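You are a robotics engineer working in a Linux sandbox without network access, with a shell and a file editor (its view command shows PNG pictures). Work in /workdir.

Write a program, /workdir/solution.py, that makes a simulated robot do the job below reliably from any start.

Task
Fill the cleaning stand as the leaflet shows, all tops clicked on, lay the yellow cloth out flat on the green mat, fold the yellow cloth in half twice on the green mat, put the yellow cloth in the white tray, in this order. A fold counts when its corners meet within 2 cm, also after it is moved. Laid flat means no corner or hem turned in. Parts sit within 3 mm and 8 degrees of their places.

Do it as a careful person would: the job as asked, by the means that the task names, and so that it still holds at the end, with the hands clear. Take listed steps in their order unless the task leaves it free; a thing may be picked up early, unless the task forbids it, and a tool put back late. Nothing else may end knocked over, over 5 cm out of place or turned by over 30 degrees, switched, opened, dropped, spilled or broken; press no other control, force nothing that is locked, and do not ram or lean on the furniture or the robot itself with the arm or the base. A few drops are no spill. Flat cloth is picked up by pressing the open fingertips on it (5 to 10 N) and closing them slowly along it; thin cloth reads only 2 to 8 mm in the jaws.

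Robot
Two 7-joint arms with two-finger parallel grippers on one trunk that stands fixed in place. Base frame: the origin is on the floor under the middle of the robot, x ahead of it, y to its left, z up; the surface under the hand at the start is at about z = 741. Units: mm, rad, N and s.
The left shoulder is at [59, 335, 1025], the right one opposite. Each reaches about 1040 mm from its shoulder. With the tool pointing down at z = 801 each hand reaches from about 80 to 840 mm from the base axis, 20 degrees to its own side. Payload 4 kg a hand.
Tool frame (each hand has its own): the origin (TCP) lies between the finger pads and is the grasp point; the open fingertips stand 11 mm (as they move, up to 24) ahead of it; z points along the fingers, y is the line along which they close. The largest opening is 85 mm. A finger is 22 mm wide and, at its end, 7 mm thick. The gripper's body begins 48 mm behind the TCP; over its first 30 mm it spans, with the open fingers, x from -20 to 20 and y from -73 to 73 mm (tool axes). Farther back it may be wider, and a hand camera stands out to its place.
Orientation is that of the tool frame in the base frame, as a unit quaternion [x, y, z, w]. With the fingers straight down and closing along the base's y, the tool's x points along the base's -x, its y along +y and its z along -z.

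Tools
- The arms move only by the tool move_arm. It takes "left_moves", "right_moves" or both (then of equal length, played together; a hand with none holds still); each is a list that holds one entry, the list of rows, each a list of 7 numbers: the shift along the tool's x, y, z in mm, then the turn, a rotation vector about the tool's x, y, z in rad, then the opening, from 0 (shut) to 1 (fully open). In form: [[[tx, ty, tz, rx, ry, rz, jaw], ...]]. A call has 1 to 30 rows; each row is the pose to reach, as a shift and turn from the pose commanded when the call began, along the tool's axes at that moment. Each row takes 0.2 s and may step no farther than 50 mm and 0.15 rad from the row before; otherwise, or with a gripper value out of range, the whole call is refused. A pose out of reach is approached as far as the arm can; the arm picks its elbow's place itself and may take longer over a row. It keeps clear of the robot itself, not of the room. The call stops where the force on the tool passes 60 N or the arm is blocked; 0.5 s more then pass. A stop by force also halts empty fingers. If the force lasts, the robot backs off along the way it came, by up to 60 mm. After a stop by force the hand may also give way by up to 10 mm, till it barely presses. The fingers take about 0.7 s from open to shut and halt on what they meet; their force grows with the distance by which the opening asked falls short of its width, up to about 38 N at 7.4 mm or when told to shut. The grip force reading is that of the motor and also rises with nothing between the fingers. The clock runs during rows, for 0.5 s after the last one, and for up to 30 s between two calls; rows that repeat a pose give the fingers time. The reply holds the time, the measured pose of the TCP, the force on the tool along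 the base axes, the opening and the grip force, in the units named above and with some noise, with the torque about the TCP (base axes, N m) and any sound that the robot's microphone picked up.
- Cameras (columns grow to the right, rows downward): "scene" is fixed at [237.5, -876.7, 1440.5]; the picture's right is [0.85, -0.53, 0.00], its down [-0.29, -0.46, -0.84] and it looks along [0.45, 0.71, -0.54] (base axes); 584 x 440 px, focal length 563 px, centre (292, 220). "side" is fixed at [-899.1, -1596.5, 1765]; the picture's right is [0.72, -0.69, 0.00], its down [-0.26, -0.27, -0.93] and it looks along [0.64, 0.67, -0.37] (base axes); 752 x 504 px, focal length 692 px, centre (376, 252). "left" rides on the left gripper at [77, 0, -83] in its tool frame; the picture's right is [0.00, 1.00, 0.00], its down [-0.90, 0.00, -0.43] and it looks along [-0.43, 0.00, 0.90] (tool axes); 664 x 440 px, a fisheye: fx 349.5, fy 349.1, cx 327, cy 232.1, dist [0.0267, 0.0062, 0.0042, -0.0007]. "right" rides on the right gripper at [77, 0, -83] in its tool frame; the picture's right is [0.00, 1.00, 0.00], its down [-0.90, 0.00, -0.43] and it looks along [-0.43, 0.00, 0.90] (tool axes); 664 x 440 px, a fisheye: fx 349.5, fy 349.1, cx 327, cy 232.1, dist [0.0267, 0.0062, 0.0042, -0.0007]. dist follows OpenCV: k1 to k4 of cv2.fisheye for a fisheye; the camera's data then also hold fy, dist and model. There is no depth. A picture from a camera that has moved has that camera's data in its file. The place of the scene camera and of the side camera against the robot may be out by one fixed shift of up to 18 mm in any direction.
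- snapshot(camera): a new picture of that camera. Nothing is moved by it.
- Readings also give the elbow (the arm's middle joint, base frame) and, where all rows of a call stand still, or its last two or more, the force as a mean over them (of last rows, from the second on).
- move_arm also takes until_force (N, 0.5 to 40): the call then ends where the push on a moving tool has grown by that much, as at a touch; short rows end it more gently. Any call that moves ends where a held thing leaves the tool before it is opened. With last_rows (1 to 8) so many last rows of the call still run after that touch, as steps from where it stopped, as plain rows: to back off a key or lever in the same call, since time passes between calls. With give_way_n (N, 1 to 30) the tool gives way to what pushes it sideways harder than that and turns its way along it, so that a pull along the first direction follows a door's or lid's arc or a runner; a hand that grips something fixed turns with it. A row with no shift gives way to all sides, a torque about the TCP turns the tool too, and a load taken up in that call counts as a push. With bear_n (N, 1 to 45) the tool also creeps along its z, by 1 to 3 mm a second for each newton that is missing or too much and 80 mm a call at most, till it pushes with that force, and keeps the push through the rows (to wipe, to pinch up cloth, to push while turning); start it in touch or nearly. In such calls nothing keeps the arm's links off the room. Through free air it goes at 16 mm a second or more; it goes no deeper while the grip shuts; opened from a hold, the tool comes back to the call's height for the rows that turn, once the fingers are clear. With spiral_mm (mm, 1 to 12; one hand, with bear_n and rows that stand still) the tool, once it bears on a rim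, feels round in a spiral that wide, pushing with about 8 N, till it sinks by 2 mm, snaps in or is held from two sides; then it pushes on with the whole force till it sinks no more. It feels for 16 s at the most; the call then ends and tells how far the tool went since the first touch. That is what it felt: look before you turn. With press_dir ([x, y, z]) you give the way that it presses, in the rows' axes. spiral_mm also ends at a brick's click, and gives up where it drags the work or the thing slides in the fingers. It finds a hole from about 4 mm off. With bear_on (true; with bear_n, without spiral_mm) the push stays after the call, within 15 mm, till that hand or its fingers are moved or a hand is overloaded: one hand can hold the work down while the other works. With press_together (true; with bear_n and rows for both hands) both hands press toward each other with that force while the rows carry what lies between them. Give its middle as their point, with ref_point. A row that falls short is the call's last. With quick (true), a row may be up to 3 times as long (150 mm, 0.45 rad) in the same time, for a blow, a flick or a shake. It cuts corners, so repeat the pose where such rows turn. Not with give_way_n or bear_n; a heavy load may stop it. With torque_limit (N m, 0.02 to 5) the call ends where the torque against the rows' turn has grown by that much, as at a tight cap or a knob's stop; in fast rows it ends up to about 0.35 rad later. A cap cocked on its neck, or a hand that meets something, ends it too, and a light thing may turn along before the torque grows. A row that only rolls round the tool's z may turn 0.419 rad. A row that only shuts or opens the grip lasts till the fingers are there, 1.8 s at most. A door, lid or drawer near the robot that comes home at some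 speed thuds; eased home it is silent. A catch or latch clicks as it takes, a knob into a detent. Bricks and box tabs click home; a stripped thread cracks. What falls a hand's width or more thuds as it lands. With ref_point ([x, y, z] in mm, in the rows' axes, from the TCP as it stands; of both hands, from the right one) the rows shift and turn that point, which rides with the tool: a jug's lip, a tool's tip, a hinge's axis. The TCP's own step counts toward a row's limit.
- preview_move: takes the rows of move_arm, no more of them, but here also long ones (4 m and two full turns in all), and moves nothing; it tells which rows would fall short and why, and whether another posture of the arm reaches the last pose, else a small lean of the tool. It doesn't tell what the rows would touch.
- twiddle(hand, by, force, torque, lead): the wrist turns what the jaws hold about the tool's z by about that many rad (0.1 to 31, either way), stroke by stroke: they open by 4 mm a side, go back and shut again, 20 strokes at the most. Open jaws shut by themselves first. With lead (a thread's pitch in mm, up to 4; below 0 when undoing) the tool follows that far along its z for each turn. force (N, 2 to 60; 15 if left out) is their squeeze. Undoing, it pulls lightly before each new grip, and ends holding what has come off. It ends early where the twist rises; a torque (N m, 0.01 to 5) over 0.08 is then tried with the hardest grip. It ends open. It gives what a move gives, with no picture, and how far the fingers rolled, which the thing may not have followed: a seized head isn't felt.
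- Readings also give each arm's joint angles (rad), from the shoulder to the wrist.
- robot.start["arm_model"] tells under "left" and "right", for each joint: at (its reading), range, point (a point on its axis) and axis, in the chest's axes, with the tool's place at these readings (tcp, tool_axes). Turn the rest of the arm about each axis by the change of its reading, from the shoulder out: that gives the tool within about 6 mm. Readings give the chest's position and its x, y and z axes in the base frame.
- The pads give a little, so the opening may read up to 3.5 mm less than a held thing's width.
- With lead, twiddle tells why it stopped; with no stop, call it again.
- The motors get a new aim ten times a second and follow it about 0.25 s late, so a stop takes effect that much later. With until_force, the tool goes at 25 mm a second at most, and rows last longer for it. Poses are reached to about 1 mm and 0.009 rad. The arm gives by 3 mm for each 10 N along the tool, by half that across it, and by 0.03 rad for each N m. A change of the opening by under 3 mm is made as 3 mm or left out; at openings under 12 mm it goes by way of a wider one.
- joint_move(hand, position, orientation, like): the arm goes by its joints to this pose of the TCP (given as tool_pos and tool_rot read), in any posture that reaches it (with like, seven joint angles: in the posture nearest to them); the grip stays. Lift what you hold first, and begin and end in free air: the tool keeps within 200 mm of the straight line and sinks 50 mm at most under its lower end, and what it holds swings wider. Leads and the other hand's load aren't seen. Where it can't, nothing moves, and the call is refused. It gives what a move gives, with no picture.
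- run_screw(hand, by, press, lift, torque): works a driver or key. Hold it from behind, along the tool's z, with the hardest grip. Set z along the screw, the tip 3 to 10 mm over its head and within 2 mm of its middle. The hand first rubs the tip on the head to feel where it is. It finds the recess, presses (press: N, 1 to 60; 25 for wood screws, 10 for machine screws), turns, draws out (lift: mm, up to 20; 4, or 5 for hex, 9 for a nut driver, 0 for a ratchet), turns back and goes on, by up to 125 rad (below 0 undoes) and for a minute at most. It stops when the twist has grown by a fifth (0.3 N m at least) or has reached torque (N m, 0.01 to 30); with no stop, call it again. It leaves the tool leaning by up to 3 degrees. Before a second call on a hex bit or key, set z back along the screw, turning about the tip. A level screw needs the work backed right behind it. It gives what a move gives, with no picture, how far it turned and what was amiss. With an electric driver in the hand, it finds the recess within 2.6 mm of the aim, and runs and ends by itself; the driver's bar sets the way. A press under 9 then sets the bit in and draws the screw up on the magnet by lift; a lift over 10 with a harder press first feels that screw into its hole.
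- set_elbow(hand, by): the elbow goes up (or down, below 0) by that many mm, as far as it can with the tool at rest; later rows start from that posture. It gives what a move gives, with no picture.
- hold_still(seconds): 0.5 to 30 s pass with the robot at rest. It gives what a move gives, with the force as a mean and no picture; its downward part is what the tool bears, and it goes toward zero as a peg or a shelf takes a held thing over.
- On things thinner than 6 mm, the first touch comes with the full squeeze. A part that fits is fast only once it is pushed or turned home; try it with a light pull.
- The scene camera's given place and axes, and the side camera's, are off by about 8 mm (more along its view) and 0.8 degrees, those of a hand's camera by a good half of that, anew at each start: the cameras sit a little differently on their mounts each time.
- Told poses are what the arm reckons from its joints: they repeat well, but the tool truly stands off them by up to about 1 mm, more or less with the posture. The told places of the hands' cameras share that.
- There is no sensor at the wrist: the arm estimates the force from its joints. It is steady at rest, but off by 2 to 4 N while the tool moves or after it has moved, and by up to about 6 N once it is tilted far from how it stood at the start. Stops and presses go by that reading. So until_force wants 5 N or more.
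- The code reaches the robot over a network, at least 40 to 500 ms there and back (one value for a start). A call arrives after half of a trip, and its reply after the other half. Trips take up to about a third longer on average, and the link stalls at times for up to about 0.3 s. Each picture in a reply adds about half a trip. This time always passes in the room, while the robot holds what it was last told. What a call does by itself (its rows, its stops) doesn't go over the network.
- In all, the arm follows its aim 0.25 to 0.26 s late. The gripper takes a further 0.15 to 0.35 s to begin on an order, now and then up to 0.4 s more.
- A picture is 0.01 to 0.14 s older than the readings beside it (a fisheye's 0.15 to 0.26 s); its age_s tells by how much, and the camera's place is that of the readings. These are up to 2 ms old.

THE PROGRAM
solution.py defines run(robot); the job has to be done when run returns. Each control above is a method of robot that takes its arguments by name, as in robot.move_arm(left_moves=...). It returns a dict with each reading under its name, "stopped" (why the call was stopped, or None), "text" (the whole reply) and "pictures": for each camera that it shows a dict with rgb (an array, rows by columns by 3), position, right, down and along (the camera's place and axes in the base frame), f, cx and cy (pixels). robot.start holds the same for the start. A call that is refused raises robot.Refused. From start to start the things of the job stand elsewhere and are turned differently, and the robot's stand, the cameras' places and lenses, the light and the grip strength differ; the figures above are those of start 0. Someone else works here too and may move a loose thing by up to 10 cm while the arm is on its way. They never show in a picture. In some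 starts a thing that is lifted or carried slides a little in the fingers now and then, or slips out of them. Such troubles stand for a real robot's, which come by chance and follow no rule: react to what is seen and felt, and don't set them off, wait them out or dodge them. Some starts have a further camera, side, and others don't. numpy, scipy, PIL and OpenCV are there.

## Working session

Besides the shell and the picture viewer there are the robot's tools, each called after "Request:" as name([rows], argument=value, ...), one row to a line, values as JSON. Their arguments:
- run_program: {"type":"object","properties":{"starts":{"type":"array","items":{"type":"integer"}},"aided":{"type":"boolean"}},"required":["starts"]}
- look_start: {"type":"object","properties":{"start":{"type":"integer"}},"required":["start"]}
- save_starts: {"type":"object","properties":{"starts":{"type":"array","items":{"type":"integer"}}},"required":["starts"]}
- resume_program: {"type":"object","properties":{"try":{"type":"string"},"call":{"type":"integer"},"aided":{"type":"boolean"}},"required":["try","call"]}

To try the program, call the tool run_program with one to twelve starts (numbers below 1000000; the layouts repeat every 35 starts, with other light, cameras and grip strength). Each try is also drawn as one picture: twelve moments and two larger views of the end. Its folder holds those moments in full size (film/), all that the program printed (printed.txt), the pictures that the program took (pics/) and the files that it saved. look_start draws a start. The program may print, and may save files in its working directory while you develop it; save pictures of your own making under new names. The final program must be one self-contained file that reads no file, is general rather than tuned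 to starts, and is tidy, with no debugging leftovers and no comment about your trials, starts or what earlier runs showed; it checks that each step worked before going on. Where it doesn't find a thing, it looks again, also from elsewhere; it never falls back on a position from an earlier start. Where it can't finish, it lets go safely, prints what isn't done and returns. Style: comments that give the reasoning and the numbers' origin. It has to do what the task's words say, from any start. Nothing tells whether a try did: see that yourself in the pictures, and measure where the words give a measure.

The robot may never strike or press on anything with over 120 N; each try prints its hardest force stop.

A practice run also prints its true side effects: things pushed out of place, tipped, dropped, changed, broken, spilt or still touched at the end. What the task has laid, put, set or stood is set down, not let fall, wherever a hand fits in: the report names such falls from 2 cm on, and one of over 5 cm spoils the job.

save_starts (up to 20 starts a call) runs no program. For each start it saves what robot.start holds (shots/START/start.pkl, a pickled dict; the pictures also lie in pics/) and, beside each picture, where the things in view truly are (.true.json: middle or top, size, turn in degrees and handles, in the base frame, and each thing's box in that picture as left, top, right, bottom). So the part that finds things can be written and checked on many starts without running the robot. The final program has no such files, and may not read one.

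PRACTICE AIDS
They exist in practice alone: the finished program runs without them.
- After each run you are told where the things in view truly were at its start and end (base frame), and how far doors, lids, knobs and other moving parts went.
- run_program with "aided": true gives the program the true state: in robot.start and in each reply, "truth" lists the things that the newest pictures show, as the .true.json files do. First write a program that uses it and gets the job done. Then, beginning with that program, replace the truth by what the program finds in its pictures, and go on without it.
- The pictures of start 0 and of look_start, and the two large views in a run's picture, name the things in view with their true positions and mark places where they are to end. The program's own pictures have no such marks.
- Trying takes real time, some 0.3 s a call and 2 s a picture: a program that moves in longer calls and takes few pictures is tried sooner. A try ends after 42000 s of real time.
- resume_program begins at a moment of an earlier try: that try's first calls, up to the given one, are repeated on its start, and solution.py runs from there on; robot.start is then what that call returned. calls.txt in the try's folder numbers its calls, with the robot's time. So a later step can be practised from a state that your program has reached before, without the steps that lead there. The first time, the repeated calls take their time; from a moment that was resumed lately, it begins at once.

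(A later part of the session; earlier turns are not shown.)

View /workdir/view/a.png

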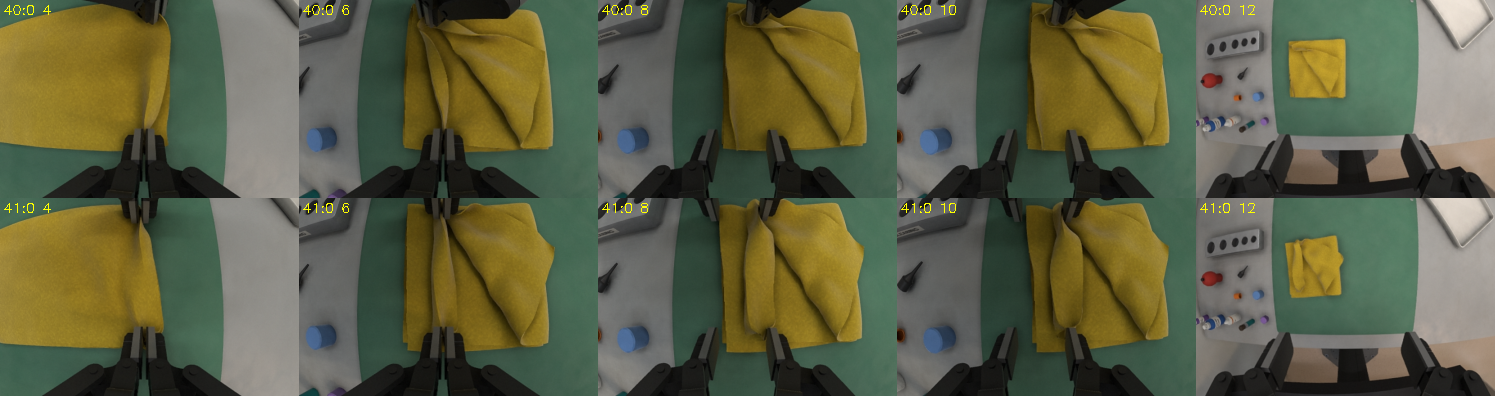

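```bash
cd /workdir && ls dev dev/src && wc -l dev/src/*.py && cat dev/src/00_head.py dev/src/05_gripper.py dev/src/10_cam.py dev/src/20_arm.py
```

```text
dev:
_p.py
_res.py
build.sh
cal6.pkl
calls.py
crop.py
cs.py
d.sh
e1.py
e10.py
e11.py
e12.py
e13.py
e14.py
e15.py
e2.py
e3.py
e4.py
e5.py
e6.py
e7.py
e8.py
e9.py
e9base.py
ecommon.py
f2.sh
kin0.py
lib0.py
logwrap.py
mont.py
mp.py
pics.py
res.sh
sol.py
src
src_r13
src_r31
t_cal.py
t_cal2.py
t_fing.py
t_mouth.py
t_mouth2.py
t_parts.py
t_patch.py
t_reach.py
t_shade.py
t_tow.py
t_tray.py
top.py
tr.sh
truth.py
vs.py

dev/src:
00_head.py
05_gripper.py
10_cam.py
20_arm.py
30_mat.py
40_partmodel.py
45_partsight.py
50_stand.py
55_bench.py
60_fitter.py
70_clothsight.py
75_clothhands.py
80_folder.py
90_main.py
    78 dev/src/00_head.py
    38 dev/src/05_gripper.py
   106 dev/src/10_cam.py
   265 dev/src/20_arm.py
   128 dev/src/30_mat.py
   116 dev/src/40_partmodel.py
   165 dev/src/45_partsight.py
    71 dev/src/50_stand.py
   128 dev/src/55_bench.py
   350 dev/src/60_fitter.py
   178 dev/src/70_clothsight.py
   239 dev/src/75_clothhands.py
   220 dev/src/80_folder.py
    29 dev/src/90_main.py
  2111 total
"""Fill the cleaning stand, then spread, fold and put away the yellow cloth."""
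import contextlib
import itertools

import cv2
import numpy as np
from scipy import ndimage
from scipy.optimize import least_squares
from scipy.spatial.transform import Rotation

HANDS = ("left", "right")
UP = np.array([0.0, 0.0, 1.0])
FULL_OPENING = 85.0


class Trouble(Exception):
    """A step did not go as planned; whoever catches this looks again and retries."""


# ---------------------------------------------------------------- geometry

def norm(v):
    return float(np.linalg.norm(v))


def unit(v):
    v = np.asarray(v, float)
    return v / np.maximum(np.linalg.norm(v, axis=-1, keepdims=True), 1e-9)


def wrap(angle):
    return (angle + np.pi) % (2 * np.pi) - np.pi


def heading(angle):
    return np.array([np.cos(angle), np.sin(angle), 0.0])


def bearing(v):
    return float(np.arctan2(v[1], v[0]))


def at_height(p, z):
    return np.array([p[0], p[1], z], float)


def turn(rotvec):
    return cv2.Rodrigues(np.asarray(rotvec, float))[0]


def rotvec_of(rot):
    return Rotation.from_matrix(rot).as_rotvec()


def swing(a, b):
    """Rotation vector of the shortest turn that takes unit vector a to b."""
    axis = np.cross(a, b)
    return unit(axis) * np.arctan2(norm(axis), np.dot(a, b))


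def tool_rot(yaw, lean=(0.0, 0.0, 0.0)):
    """Fingers down with the camera's side toward `yaw`, then tipped so that the
    fingers point toward the level vector `lean` by its length in rad."""
    x = heading(yaw)
    return turn(np.cross(lean, UP)) @ np.column_stack([x, np.cross(x, UP), -UP])


def pitched(yaw, pitch):
    """The tool tipped about the line along which it closes; above 0 the camera rises."""
    return tool_rot(yaw, pitch * heading(yaw))


def yaw_and_lean(rot):
    """The inverse of tool_rot."""
    tip = swing(-UP, rot[:, 2])
    return bearing(turn(-tip) @ rot[:, 0]), np.cross(UP, tip)



# ---------------------------------------------------------------- the gripper's shape

HAND_CAMERA = np.array([77.0, 0.0, -83.0])


def tip_ahead(opening):
    """How far the fingertips stand ahead of the TCP. The fingers swing on 57 mm links,
    which gives the stated 24 mm when nearly shut and 11 mm when wide open."""
    return 24 - 57.15 + np.sqrt(57.15 ** 2 - (opening / 2 - 5.8) ** 2)


def finger_boxes(opening):
    """Boxes (lowest and highest corner, tool axes) round both pads, knuckles and links."""
    half, tip = opening / 2, tip_ahead(opening)
    one = np.array([[[-11, half, tip - 40], [11, half + 12, tip]],
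                    [[-14, half, tip - 62], [14, half + 31, tip - 37]],
                    [[-20, 10, -100], [20, 62 + 0.3 * half, tip - 55]]])
    return np.vstack([one, np.sort(one * [1, -1, 1], axis=1)])


# The rest of the hand, measured with the other hand's camera: its body and wrist, the box
# on its back, the camera, and the module above the camera.
HAND_BOXES = np.array([[[-40, -40, -200], [40, 40, -95]], [[-48, -48, -330], [48, 48, -200]],
                       [[-55, -22, -120], [-30, 22, -84]], [[20, -17, -114], [98, 17, -82]],
                       [[30, -48, -168], [80, 48, -140]], [[-20, -35, -100], [20, 35, -48]]], float)


def box_corners(boxes):
    return np.array([list(itertools.product(*box.T)) for box in boxes])


def gap_to_boxes(points, boxes):
    """The least distance from any of the points to any of the boxes; below 0 inside."""
    beyond = np.maximum(boxes[:, 0] - points[:, None], points[:, None] - boxes[:, 1])
    gaps = np.linalg.norm(np.maximum(beyond, 0), axis=2) + np.minimum(beyond.max(axis=2), 0)
    return float(gaps.min(initial=np.inf))

# ---------------------------------------------------------------- pictures

class View:
    """A hand camera's picture and the fisheye projection that goes with it."""

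    def __init__(self, picture, hand, tool_pose, opening, mount):
        self.hand, self.opening = hand, opening
        self.tool_pos, self.tool_rot = tool_pose
        self.rgb = np.ascontiguousarray(picture["rgb"], np.uint8)
        self.told_focal = np.array([picture["f"], picture.get("fy", picture["f"])], float)
        self.centre = np.array([picture["cx"], picture["cy"]], float)
        self.told_pos = np.array(picture["position"], float)
        self.told_rot = np.column_stack([picture[k] for k in ("right", "down", "along")])
        # Radius in the picture (in focal lengths) against the angle off the axis.
        self.angles = np.linspace(0.0, 1.55, 400)
        if picture.get("model") == "fisheye":
            self.radii = self.angles * np.polyval([*picture["dist"][::-1], 1.0], self.angles ** 2)
        else:
            self.radii = np.tan(self.angles)
        self.remount(mount)
        # Bench and walls are grey, so the near-grey pixels give brightness and colour cast.
        raw = self.rgb.astype(np.float32)
        few = raw[::4, ::4].reshape(-1, 3)
        grey = few[(few.min(1) > 0.78 * few.max(1)) & (few.max(1) > 60)]
        self.colour = raw / (np.median(grey, axis=0) if len(grey) > 300 else np.float32(150))
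        hsv = cv2.cvtColor(cv2.GaussianBlur(self.colour, (0, 0), 0.7), cv2.COLOR_RGB2HSV)
        self.hue, self.saturation, self.value = cv2.split(hsv)
        self.paint_maps = {}

    def hued(self, low, high, saturation, value=0.2):
        """Pixels with a hue from low to high (degrees, may pass 360)."""
        return (((self.hue - low) % 360 < high - low) & (self.saturation > saturation)
                & (self.value > value))

    def remount(self, mount):
        """Correct the told data: shift and turn in camera axes, then focal length."""
        self.pos = self.told_pos + self.told_rot @ mount[:3]
        self.rot = self.told_rot @ turn(mount[3:6])
        self.focal = self.told_focal * (1 + mount[6])

    def project_tool(self, points):
        return self.project(self.tool_pos + np.asarray(points, float) @ self.tool_rot.T)

    def project(self, points):
        local = (np.asarray(points, float) - self.pos) @ self.rot
        off_axis = np.maximum(np.hypot(local[..., 0], local[..., 1]), 1e-9)
        radius = np.interp(np.arctan2(off_axis, local[..., 2]), self.angles, self.radii)
        return local[..., :2] * (radius / off_axis)[..., None] * self.focal + self.centre

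    def rays(self, pixels):
        flat = (np.asarray(pixels, float) - self.centre) / self.focal
        angle = np.interp(np.linalg.norm(flat, axis=-1), self.radii, self.angles)[..., None]
        return np.concatenate([unit(flat) * np.sin(angle), np.cos(angle)], -1) @ self.rot.T

    def on_plane(self, pixels, z):
        rays = self.rays(pixels)
        return self.pos + rays * ((z - self.pos[2]) / np.minimum(rays[..., 2:], -1e-3))

    def inside(self, pixels, margin=0):
        rows, columns = self.rgb.shape[:2]
        u, v = pixels[..., 0], pixels[..., 1]
        return (u >= margin) & (v >= margin) & (u <= columns - 1 - margin) & (v <= rows - 1 - margin)

    def covered_by(self, clouds, margin=2):
        """The pixels that the convex hulls of these point clouds hide."""
        mask = np.zeros(self.rgb.shape[:2], np.uint8)
        for cloud in clouds:
            cv2.fillConvexPoly(mask, cv2.convexHull(np.rint(self.project(cloud)).astype(np.int32)), 1)
        return cv2.dilate(mask, disc(margin)) > 0

    def own_fingers(self):
        return self.covered_by(self.tool_pos + box_corners(finger_boxes(self.opening)) @ self.tool_rot.T)


def disc(radius):
    return cv2.getStructuringElement(cv2.MORPH_ELLIPSE, (2 * radius + 1, 2 * radius + 1))


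def sample(image, pixels):
    """Bilinear values of an image at an array of (column, row) places."""
    pixels = np.asarray(pixels, np.float32)
    grid = pixels if pixels.ndim == 3 else pixels.reshape(1, -1, 2)
    values = cv2.remap(image, grid, None, cv2.INTER_LINEAR, borderMode=cv2.BORDER_REPLICATE)
    return values.reshape(pixels.shape[:-1] + image.shape[2:])


def blobs(mask, least=1):
    """Masks of the connected regions of at least that many pixels, largest first."""
    count, labels, stats, _ = cv2.connectedComponentsWithStats(mask.astype(np.uint8))
    order = sorted(range(1, count), key=lambda k: -stats[k, cv2.CC_STAT_AREA])
    return [labels == k for k in order if stats[k, cv2.CC_STAT_AREA] >= least]


def outline(mask):
    contours = cv2.findContours(mask.astype(np.uint8), cv2.RETR_EXTERNAL, cv2.CHAIN_APPROX_NONE)[0]
    return max(contours, key=cv2.contourArea)[:, 0].astype(float)


def peak_offsets(strength, offsets):
    """Place and height of each row's highest value, refined by a parabola."""
    best = np.argmax(strength[:, 1:-1], axis=1) + 1
    before, top, after = (strength[np.arange(len(best)), best + k] for k in (-1, 0, 1))
    fine = np.clip(0.5 * (before - after) / np.minimum(before - 2 * top + after, -1e-9), -1, 1)
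    return offsets[best] + fine * (offsets[1] - offsets[0]), top


# ---------------------------------------------------------------- arms

class Arm:
    """Kinematics of one arm, from robot.start["arm_model"]."""

    def __init__(self, start, hand):
        model = start["arm_model"][hand]
        origin, axes = np.array(start["chest position"]), np.array(start["chest axes"])
        self.zero = np.array(model["at"])
        self.limits = np.array(model["range"])
        self.points = origin + np.array(model["point"]) @ axes
        self.axes = unit(np.array(model["axis"]) @ axes)
        self.tcp = origin + np.array(model["tcp"]) @ axes
        self.tool = Rotation.from_matrix((np.array(model["tool_axes"]) @ axes).T).as_matrix()
        self.shoulder, elbow, wrist = self.points[[1, 3, 5]]
        self.span = norm(elbow - self.shoulder) + norm(wrist - elbow)
        self.hand_length = norm(self.tcp - wrist)

    def forward(self, joints):
        """TCP, tool axes, and a point on and the direction of every joint's axis."""
        rot, shift, points, axes = np.eye(3), np.zeros(3), [], []
        for point, axis, angle in zip(self.points, self.axes, joints - self.zero):
            points.append(rot @ point + shift)
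            axes.append(rot @ axis)
            step = turn(axis * angle)
            shift, rot = shift + rot @ (point - step @ point), rot @ step
        return rot @ self.tcp + shift, rot @ self.tool, np.array(points), np.array(axes)

    def follow(self, joints, pos, rot, elbow_y=None, rounds=3):
        """Joint angles at a nearby pose, by least joint motion as the robot picks them;
        with elbow_y, the one posture that has the elbow at that y."""
        for _ in range(rounds):
            tcp, tool, points, axes = self.forward(joints)
            jacobian = np.vstack([np.cross(axes, tcp - points).T / 1000, axes.T])
            error = np.r_[(pos - tcp) / 1000, cv2.Rodrigues(rot @ tool.T)[0].ravel()]
            if elbow_y is not None:
                sway = np.cross(axes, points[3] - points)[:, 1] * (np.arange(7) < 3) / 1000
                jacobian = np.vstack([jacobian, sway])
                error = np.r_[error, np.clip(elbow_y - points[3, 1], -20, 20) / 1000]
            damped = jacobian @ jacobian.T + 1e-5 * np.eye(len(error))
            step = jacobian.T @ np.linalg.solve(damped, error)
            joints = joints + step * min(1.0, 0.5 / max(np.abs(step).max(), 1e-9))
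        return joints

    def posture(self, pos, rot, elbow_y):
        """Joint angles for any pose, elbow up: followed from a plain posture with the fingers down."""
        joints = np.array([0.0, 0.6, 0.0, 1.3, 0.0, 1.24, 0.0])
        plain = self.forward(joints)[:2]
        for share in np.linspace(0, 1, 20):
            joints = self.follow(joints, *self.between(plain, (pos, rot), share), elbow_y)
        return joints

    def give(self, joints, force):
        """How far a force on the TCP bends the arm. These joint stiffnesses (N mm per rad)
        match the stated 3 mm for 10 N, and show that it bends outward as well as up."""
        tcp, _, points, axes = self.forward(joints)
        levers = np.cross(axes, tcp - points)
        return levers.T @ (levers @ force / np.repeat([1.8e6, 5e5], [4, 3]))

    def wrist(self, pos, rot):
        return pos - self.hand_length * rot[:, 2]

    def spare_reach(self, pos, rot):
        """How much farther from the shoulder the wrist could be."""
        return self.span - norm(self.wrist(pos, rot) - self.shoulder)

    def within_reach(self, pos, rot):
        """The position, drawn in toward the shoulder at the same height if it is too far."""
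        pos = np.array(pos, float)
        for _ in range(4):
            pos += heading(self.outward(self.wrist(pos, rot))) * min(self.spare_reach(pos, rot) - 20, 0)
        return pos

    def outward(self, pos):
        return bearing(pos - self.shoulder)

    def between(self, start, end, share):
        """The pose that share of the way from one pose to another. The wrist's stop lies
        where the camera faces the shoulder, so the yaw always goes round the other way."""
        numbers = []
        for pos, rot in (start, end):
            yaw, lean = yaw_and_lean(rot)
            numbers.append(np.r_[pos, self.outward(pos) + wrap(yaw - self.outward(pos)), lean])
        mixed = numbers[0] + share * (numbers[1] - numbers[0])
        return mixed[:3], tool_rot(mixed[3], mixed[4:])


class Rig:
    """The robot, moved by poses in the base frame."""

    def __init__(self, robot):
        self.robot = robot
        self.state = robot.start
        self.arms = {hand: Arm(robot.start, hand) for hand in HANDS}
        self.jaws = {hand: FULL_OPENING for hand in HANDS}
        self.mounts = {hand: np.zeros(7) for hand in HANDS}
        self.clicks = 0
        self.wall_y = 400.0  # beside the left elbow; on the safe side until the mat is found

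    def pos(self, hand):
        return np.array(self.state[hand + "_tool_pos"], float)

    def rot(self, hand):
        return Rotation.from_quat(self.state[hand + "_tool_rot"]).as_matrix()

    def pose(self, hand):
        return self.pos(hand), self.rot(hand)

    def joints(self, hand):
        return np.array(self.state[hand + "_joint angles"], float)

    def opening(self, hand):
        return self.state[hand + "_opening"]

    def force(self, hand):
        return np.array(self.state[hand + "_contact_force"], float)

    def look(self, hand):
        picture = self.robot.snapshot(camera=hand)["pictures"][hand]
        return View(picture, hand, self.pose(hand), self.opening(hand), self.mounts[hand])

    def steps(self, routes, stride):
        """Cut routes (hand: list of poses, played together) into rows of at most
        `stride` mm and 0.13 rad, which leaves room under the limit of 0.15 rad."""
        rows = {hand: [] for hand in routes}
        here = {hand: self.pose(hand) for hand in routes}
        for leg in zip(*routes.values()):
            count = 1
            for hand, goal in zip(routes, leg):
                probe = [self.arms[hand].between(here[hand], goal, s)[1] for s in np.linspace(0, 1, 5)]
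                angle = 4 * max(norm(rotvec_of(a.T @ b)) for a, b in zip(probe, probe[1:]))
                count = max(count, int(np.ceil(max(norm(goal[0] - here[hand][0]) / stride, angle / 0.13))))
            for hand, goal in zip(routes, leg):
                rows[hand] += [self.arms[hand].between(here[hand], goal, (k + 1) / count) for k in range(count)]
                here[hand] = goal
        return rows

    def send(self, rows, **options):
        """One move_arm call; rows are (shift, turn, opening in mm) in the tool's axes."""
        moves = {hand + "_moves": [[[*map(float, shift), *map(float, spin), float(np.clip(jaw / FULL_OPENING, 0, 1))]
                                    for shift, spin, jaw in own]] for hand, own in rows.items()}
        try:
            self.state = self.robot.move_arm(**moves, **options)
        except self.robot.Refused as refusal:
            raise Trouble(f"a move was refused: {refusal}") from None
        for hand, own in rows.items():
            self.jaws[hand] = own[-1][2]
        self.clicks += any(word in str(self.state.get("heard")) for word in ("snap", "click"))
        return self.state["stopped"]

    def play(self, routes, stride=45.0, jaw=None, **options):
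        """Run routes; returns why the robot stopped early, or None. Two resting rows end
        them, because pictures lag the readings and the arm takes that long to settle."""
        poses = {hand: own + own[-1:] * 2 for hand, own in self.steps(routes, stride).items()}
        if not self.spares_wall(poses.get("left", [])):
            raise Trouble("the left elbow would come too near the wall")
        while any(poses.values()):
            rows = {}
            for hand, own in poses.items():
                pos, rot = self.pose(hand)
                opening = self.jaws[hand] if jaw is None else jaw
                rows[hand] = [((p - pos) @ rot, rotvec_of(rot.T @ r), opening) for p, r in own[:30]]
            # A rotation vector flips over at half a turn, so a call ends before that.
            count = min(next((k for k, row in enumerate(own) if norm(row[1]) > 2.9), len(own))
                        for own in rows.values())
            stopped = self.send({hand: own[:max(count, 1)] for hand, own in rows.items()}, **options)
            if stopped:
                return stopped
            poses = {hand: own[max(count, 1):] for hand, own in poses.items()}
        return None

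    def travel(self, routes, within=3.0, **options):
        """Run routes through free air, and make sure that the hands arrive."""
        for _ in range(3):
            if stopped := self.play(routes, **options):
                raise Trouble(stopped)
            routes = {hand: own[-1:] for hand, own in routes.items()}
            miss = max(norm(self.pos(hand) - own[0][0]) for hand, own in routes.items())
            if miss < within:
                return
        if miss > max(within, 3):
            raise Trouble(f"a hand stays {miss:.0f} mm short of its aim")

    def go(self, hand, pos, rot=None, **options):
        self.travel({hand: [(np.asarray(pos, float), self.rot(hand) if rot is None else rot)]}, **options)

    def feel(self, hand, pos, rot=None, force=6.0, stride=4.0):
        """Move slowly until the push has grown by `force`; tells whether it did."""
        goal = (np.asarray(pos, float), self.rot(hand) if rot is None else rot)
        return bool(self.play({hand: [goal]}, stride, until_force=force))

    def fingers(self, hands, openings, **options):
        """Stand still and step the fingers through openings (mm), one a row."""
        still = np.zeros(3)
        return self.send({hand: [(still, still, jaw) for jaw in openings] for hand in hands}, **options)

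    def press(self, hand, force, floor):
        """Push down harder and harder, till there is a click, that force is reached or the
        TCP has sunk to the height `floor`; then ease off. The arm is a spring, so the aim
        goes on against the way that it bends or has strayed, which keeps the push straight."""
        clicks, start, jaw = self.clicks, self.pos(hand), self.jaws[hand]
        sunk = still = np.zeros(3)
        for _ in range(14):
            missing = force - self.force(hand)[2]
            if self.clicks > clicks or missing < 2 or self.pos(hand)[2] < floor:
                break
            bend = self.arms[hand].give(self.joints(hand), min(2 * missing, 16) * UP)
            step = -(bend + at_height(self.pos(hand) - start, 0)) @ self.rot(hand)
            stopped = self.send({hand: [(step * share, still, jaw) for share in (0.5, 1, 1, 1)]})
            sunk = still if stopped else sunk + step  # a stop takes the aim back by itself
            print('press', self.pos(hand) - UP * floor, self.force(hand), self.state.get('heard'), self.opening(hand), (stopped or '')[:70]) #DEV
            if stopped:
                break
        self.send({hand: [(-sunk * share, still, jaw) for share in (0.25, 0.5, 0.75, 1, 1)]})

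    def sound_posture(self, hand, pos, rot):
        """Joint angles with the elbow between shoulder and wrist, and well off the wall."""
        arm = self.arms[hand]
        midway = (arm.shoulder[1] + arm.wrist(pos, rot)[1]) / 2
        return arm.posture(pos, rot, np.clip(self.wall_y - 250, midway - 130, midway - 20))

    def can_work_at(self, hand, pos, rot):
        """Whether a pose is in reach, off the joints' stops, and with the wrist not so
        straight that small moves would swing the arm about."""
        arm = self.arms[hand]
        if arm.spare_reach(pos, rot) < 10 or abs(wrap(yaw_and_lean(rot)[0] - arm.outward(pos))) > 2.6:
            return False
        joints = self.sound_posture(hand, pos, rot)
        inside = (joints > arm.limits[:, 0] + 0.2) & (joints < arm.limits[:, 1] - [0.2, 0.2, 0.2, 0.15, 0.5, 0.08, 0.2])
        return inside.all() and joints[5] > 0.35 and norm(arm.forward(joints)[0] - pos) < 2

    def swing_to(self, hand, pos, rot, halvings=2):
        """Go by the joints, high in the air, into a sound posture; rows let the elbow drift.
        Where the robot finds no way, it goes in shorter stages."""
        like = self.sound_posture(hand, self.arms[hand].within_reach(pos, rot), rot)
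        pos, rot = self.arms[hand].forward(like)[:2]
        try:
            self.state = self.robot.joint_move(hand=hand, position=pos.tolist(), like=like.tolist(),
                                               orientation=Rotation.from_matrix(rot).as_quat().tolist())
        except self.robot.Refused:
            if halvings == 0:
                return self.go(hand, pos, rot, within=10)
            self.swing_to(hand, *self.arms[hand].between(self.pose(hand), (pos, rot), 0.5), halvings - 1)
            return self.swing_to(hand, pos, rot, halvings - 1)
        if self.state["stopped"]:
            raise Trouble(self.state["stopped"])
        self.fingers([hand], [self.jaws[hand]])  # time to settle

    def look_at(self, hand, target, distance, rot, slant=0.2):
        """A picture with the target that far away, in the part clear of the fingers;
        a slant of 0.48 would put it in the middle."""
        self.jaws[hand] = FULL_OPENING
        self.swing_to(hand, target - rot @ (distance * unit([-slant, 0, 1]) + HAND_CAMERA), rot)
        return self.look(hand)

    def spares_wall(self, poses, margin=0.0):
        """Whether the left elbow would stay off the wall through these rows."""
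        arm, joints = self.arms["left"], self.joints("left")
        limit = max(self.wall_y - 95 - margin, arm.forward(joints)[2][3, 1] + 5)  # the elbow's shell is 65 mm thick
        for pos, rot in poses:
            joints = arm.follow(joints, pos, rot)
            if arm.forward(joints)[2][3, 1] > limit:
                return False
        return True
```

```bash
cd /workdir && cat dev/src/75_clothhands.py
```

```text
# ---------------------------------------------------------------- handling cloth

SIDES = {"left": 1, "right": -1}
AHEAD, LEFT = heading(0), heading(np.pi / 2)
SIDEWAYS = 1.35  # the pitch of a hand that reaches for hanging cloth
THINNEST = 0.5  # each layer between the pads reads a good 1 mm
PINCH = 50.0  # the fingers gather this much cloth; less gives no fold that they can hold


def park(rig, hand):
    rig.jaws[hand] = FULL_OPENING
    rig.swing_to(hand, [300, 300, 1030] if hand == "left" else [400, -450, 1030], tool_rot(0))


class ClothHands:
    """Pinches, carries and lays cloth. Places are those of the shut fingertips, and
    they and all yaws are in the mat's axes."""

    def __init__(self, rig, mat):
        self.rig, self.mat = rig, mat
        self.holding = set()

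    def pose(self, tips, rot):
        """The tool's pose with the fingertips' lowest edge at the height of `tips`."""
        return self.mat.to_base(tips) - tip_ahead(0) * rot[:, 2] + UP * (10 * abs(rot[2, 0]) + 7 * abs(rot[2, 1])), rot

    def tips(self, hand):
        pos, rot = self.rig.pose(hand)
        return (pos - self.pose(np.zeros(3), rot)[0]) @ self.mat.rot

    def yaw(self, hand):
        return yaw_and_lean(self.rig.rot(hand))[0] - self.mat.yaw

    def reaching(self, hand, tips, rot):
        """That pose, with the fingers tipped away from the shoulder as far as the reach demands."""
        arm = self.rig.arms[hand]
        axis = np.cross(heading(arm.outward(self.mat.to_base(tips))), UP)
        for lean in np.arange(0, 1.2, 0.02):
            pose = self.pose(tips, turn(axis * lean) @ rot)
            if arm.spare_reach(*pose) > 10 + min(tips[2] / 10, 20):
                break
        return pose

    def pinch_pose(self, hand, middle, yaws):
        """A pose with both fingertips on the cloth, at the first of these yaws that will do.
        For more reach the hand may only tip about the line along which it closes."""
        for tip, yaw in itertools.product((0, -0.1, 0.1, -0.2, 0.2, -0.3, 0.3, -0.45, 0.45), yaws):
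            pos, rot = self.pose(middle, pitched(self.mat.yaw + yaw, tip))
            if all(self.rig.can_work_at(hand, pos + height * UP, rot) for height in (0, 70)):
                return pos, rot
        raise Trouble("the cloth is out of reach")

    def see(self, hand, place, whole=True):
        """Look down on the cloth; it is looked for all along the bench if it is not at `place`."""
        elsewhere = [(-30, -60, 0), (-60, -370, 0), (-60, 200, 0), (120, -250, 0)]
        for attempt in range(8):
            view = self.rig.look_at(hand, self.mat.to_base(place), 410 + 8 * attempt, pitched(self.mat.yaw, 0.25), 0.23)
            try:
                patch = Patch(view, self.mat)
            except Trouble:
                place = elsewhere[attempt % 4]
                continue
            print('patch', patch.whole, '%.2f' % (patch.area / CLOTH ** 2), 'box', np.round(patch.box()[2:]), patch.side_lengths().round(), np.array([c.flaw for c in patch.four_corners()]).round(1)); CLOTH_(self.mat, snap=False) #DEV
            if patch.whole or not whole:
                return patch
            place = patch.middle
        raise Trouble("the yellow cloth is not in view")

    def approach(self, patch, poses, seen_within, opening=PINCH):
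        """Bring open hands over their poses, and see that the cloth has not been moved meanwhile."""
        rig = self.rig
        for hand, (pos, rot) in poses.items():
            rig.jaws[hand] = opening
            rig.swing_to(hand, pos + 170 * UP + 40 * rot[:, 0], rot)
        rig.travel({hand: [(pos + 70 * UP, rot)] for hand, (pos, rot) in poses.items()})
        if not all(patch.still_there(rig.look(hand), at_height(self.tips(hand), 0), seen_within) for hand in poses):
            raise Trouble("the cloth is no longer where it was")

    def touch(self, hand, pos, rot):
        self.rig.go(hand, pos + 30 * UP, rot)
        self.rig.feel(hand, pos - 24 * UP, rot, stride=5)
        print('felt', hand, self.tips(hand), 'pitch %.2f' % rot[2, 0]) #DEV

    def pinch(self, patch, poses, seen_within=190):
        """Press the open fingertips on the cloth and close them slowly along it.
        Of layers that lie flat on each other, this takes the top one alone."""
        rig = self.rig
        self.approach(patch, poses, seen_within)
        for hand, pose in poses.items():
            self.touch(hand, *pose)
        rig.fingers(poses, [PINCH, PINCH, *np.linspace(PINCH, 0, 15), 0, 0, 0], bear_n=7)
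        print('pinched', *[(hand, rig.opening(hand), self.tips(hand)[2].round(1)) for hand in poses]); [rig.look(hand) for hand in poses] #DEV
        self.holding |= set(poses)
        self.check_hold()

    def pinch_edge(self, patch, hand, edge, inward, depth, layers, force=7):
        """A pinch that takes all layers: one finger pins them down `depth` inside their edge,
        and the other, lower by their thickness, sweeps in along the mat."""
        opening, way = depth + 11, self.mat.rot @ inward
        pos, rot = self.pinch_pose(hand, edge + (depth - opening / 2) * inward, [bearing(inward) - np.pi / 2])
        rolled = turn(np.cross(way, UP) * 1.05 * layers / opening) @ rot
        pose = pos + tip_ahead(opening) * (rot - rolled)[:, 2], rolled
        self.approach(patch, {hand: pose}, 150, opening)
        self.touch(hand, *pose)
        self.rig.send({hand: [((opening - jaw) / 2 * way @ self.rig.rot(hand), np.zeros(3), jaw)
                              for jaw in (opening, opening, *np.linspace(opening, 0, 15), 0, 0, 0)]}, bear_n=force)
        print('edge pinched', hand, self.rig.opening(hand), self.tips(hand)); self.rig.look(hand); CLOTH_(self.mat, snap=False) #DEV
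        self.holding.add(hand)
        self.check_hold()

    def shut_on(self, hand):
        """Close the fingers without pressing on anything; tells whether they caught cloth."""
        jaw = self.rig.jaws[hand]
        self.rig.fingers([hand], [*np.linspace(jaw, 0, 8), 0, 0, 0])
        print('shut', hand, self.tips(hand), self.rig.opening(hand)); self.rig.look(hand) #DEV
        if self.rig.opening(hand) > THINNEST:
            self.holding.add(hand)
        else:
            self.rig.fingers([hand], [jaw])
        return hand in self.holding

    def take_lowest_corner(self):
        """The left hand takes what hangs lowest from the right one: that can only be a corner.
        It comes from the side with its camera underneath, which looks level at a pitch of 1.1."""
        rig, top, widths = self.rig, self.tips("right"), {}
        rig.jaws["left"] = FULL_OPENING
        rig.swing_to("left", self.mat.to_base(at_height(top, 230) + 190 * LEFT), pitched(self.mat.yaw + np.pi / 2, -1.1))
        # The corner has to hang edge on, or the fingers would only push it away.
        for yaw in (-1.6, -0.9, -0.2, 0.5):
            self.carry({"right": [(top, yaw, 0)] * 3})
            widths[yaw] = np.ptp(hanging_tip([rig.look("left")], self.mat, top, depth=0)[:, 0])
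            if widths[yaw] < 42:
                break
        self.carry({"right": [(top, min(widths, key=widths.get), 0)]})
        height, views = hanging_tip([rig.look("left")], self.mat, top, depth=0)[:, 2].min(), []
        for x, y in ((-110, 150), (90, 150), (0, 130)):
            rig.go("left", self.mat.to_base(at_height(top, height + 50) + [x, y, 0]), within=10)
            views.append(rig.look("left"))
        tip = hanging_tip(views, self.mat, top)
        grip = at_height(tip.mean(axis=0), max(tip[:, 2].min() + 26, 105))  # the camera stays off the bench
        print('lowest', widths, height, grip); CLOTH_(self.mat, 'hanging', False) #DEV
        rot = pitched(self.mat.yaw + np.pi / 2, -SIDEWAYS)
        pos = self.mat.to_base(grip) - 5 * rot[:, 2]
        rig.jaws["left"] = 70
        rig.travel({"left": [(pos + 90 * self.mat.rot @ LEFT, rot), (pos, rot)]}, stride=15)
        if not self.shut_on("left"):
            rig.go("left", pos + 140 * self.mat.rot @ LEFT, within=10)
        return "left" in self.holding

    def check_hold(self):
        if any(self.rig.opening(hand) < THINNEST for hand in self.holding):
            raise Trouble("the cloth is not in the fingers")

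    def carry(self, paths, stride=30):
        """Move the hands together, each through its list of (tips, yaw, pitch)."""
        self.rig.travel({hand: [self.reaching(hand, tips, pitched(self.mat.yaw + yaw, pitch)) for tips, yaw, pitch in path]
                         for hand, path in paths.items()}, within=8, stride=stride)
        self.check_hold()

    def grips(self):
        """The middle between the hands that hold, half their distance, and the yaw that they face."""
        left, right = (self.tips(hand if hand in self.holding else min(self.holding)) for hand in HANDS)
        return (left + right) / 2, norm(left - right) / 2, bearing(across(right - left))

    def carry_abreast(self, path, half, stride=30):
        """Both hands, back to back and 2 * half apart, take their middle through a list of (place, yaw)."""
        self.carry({hand: [(place + side * half * across(heading(yaw)), yaw + side * np.pi / 2, 0) for place, yaw in path]
                    for hand, side in SIDES.items()}, stride)

    def widen(self, half):
        """Draw the hands apart till they are 2 * half apart, or the cloth is taut."""
        _, apart, yaw = self.grips()

        def routes(run):
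            return {hand: [(self.rig.pos(hand) + side * run * across(heading(self.mat.yaw + yaw)), self.rig.rot(hand))]
                    for hand, side in SIDES.items()}

        if half > apart + 3 and self.rig.play(routes(half - apart), stride=3, until_force=7):
            self.rig.travel(routes(-6), within=8)
        print('widen', half, apart, self.grips()[1]) #DEV
        self.check_hold()

    def release(self, hands, opening=45):
        self.holding -= set(hands)
        self.rig.fingers(hands, [15, opening, opening])
        self.lift(hands)

    def lift(self, hands):
        """Draw the fingers back along themselves, then rise clear of all that stands on the bench."""
        routes = {}
        for hand in hands:
            pos, rot = self.rig.pose(hand)
            pos = pos - 45 * rot[:, 2]
            routes[hand] = [(self.rig.arms[hand].within_reach(own, rot), rot)
                            for own in (pos, at_height(pos, max(pos[2], self.mat.centre[2] + 195)))]
        self.rig.travel(routes, within=15, stride=30)

    def slide(self, ways, moves, **options):
        """Move hands from where they are, each along its way, through (run, rise, opening)."""
        self.holding = set()
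        self.rig.send({hand: [((run * self.mat.rot @ way + rise * UP) @ self.rig.rot(hand), np.zeros(3), jaw)
                              for run, rise, jaw in moves] for hand, way in ways.items()}, **options)
        print('slid', *[(self.tips(h).round(), self.rig.force(h)) for h in ways], self.rig.state['stopped']); [self.rig.look(hand) for hand in ways] #DEV
        self.lift(ways)

    def let_go(self):
        """After a mishap: set the cloth down if a hand still has it, and get both hands clear."""
        rig = self.rig
        keepers = [hand for hand in HANDS if rig.jaws[hand] == 0 and rig.opening(hand) > THINNEST
                   and self.tips(hand)[2] > 70][-1:]
        self.holding = set()
        for hand in sorted(HANDS, key=keepers.count):
            if hand in keepers:
                spot = np.array([-90, 60 * SIDES[hand] - 60, 0])
                self.carry({hand: [(at_height(spot, z), SIDES[hand], 0) for z in (max(self.tips(hand)[2], 200), 50)]})
            self.release([hand])
            park(rig, hand)


def laying_path(end, way, hang, drag):
    """Places through which cloth that hangs that far down is laid out behind the hands.
    The start is shallow, so that the hem is dragged out by `drag` mm rather than tucked under."""
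    start = at_height(end - way * (hang - end[2] + drag), hang + 15)
    return [start + 40 * UP, start, start + way * (drag + 50) - 60 * UP, end]



def towing_path(start, way, end, last_way):
    """Places and directions for a hand that tows the folded cloth by a corner. It follows like a
    trailer with its axle 160 mm behind the hand, so it is the axle that gets a smooth (Bezier) curve."""
    first, last = at_height(start, 0) - 160 * way, end - (160 + 90) * last_way
    reach, share = 0.36 * norm(last - first), np.linspace(0, 1, 11)[1:, None]
    points = np.array([first, first + reach * way, last - reach * last_way, last])[:, None]
    while len(points) > 2:
        points = (1 - share) * points[:-1] + share * points[1:]
    ways = unit(points[1] - points[0])
    return [*zip((1 - share) * points[0] + share * points[1] + 160 * ways, ways),
            *((end - run * last_way, last_way) for run in (45, 0))]
```

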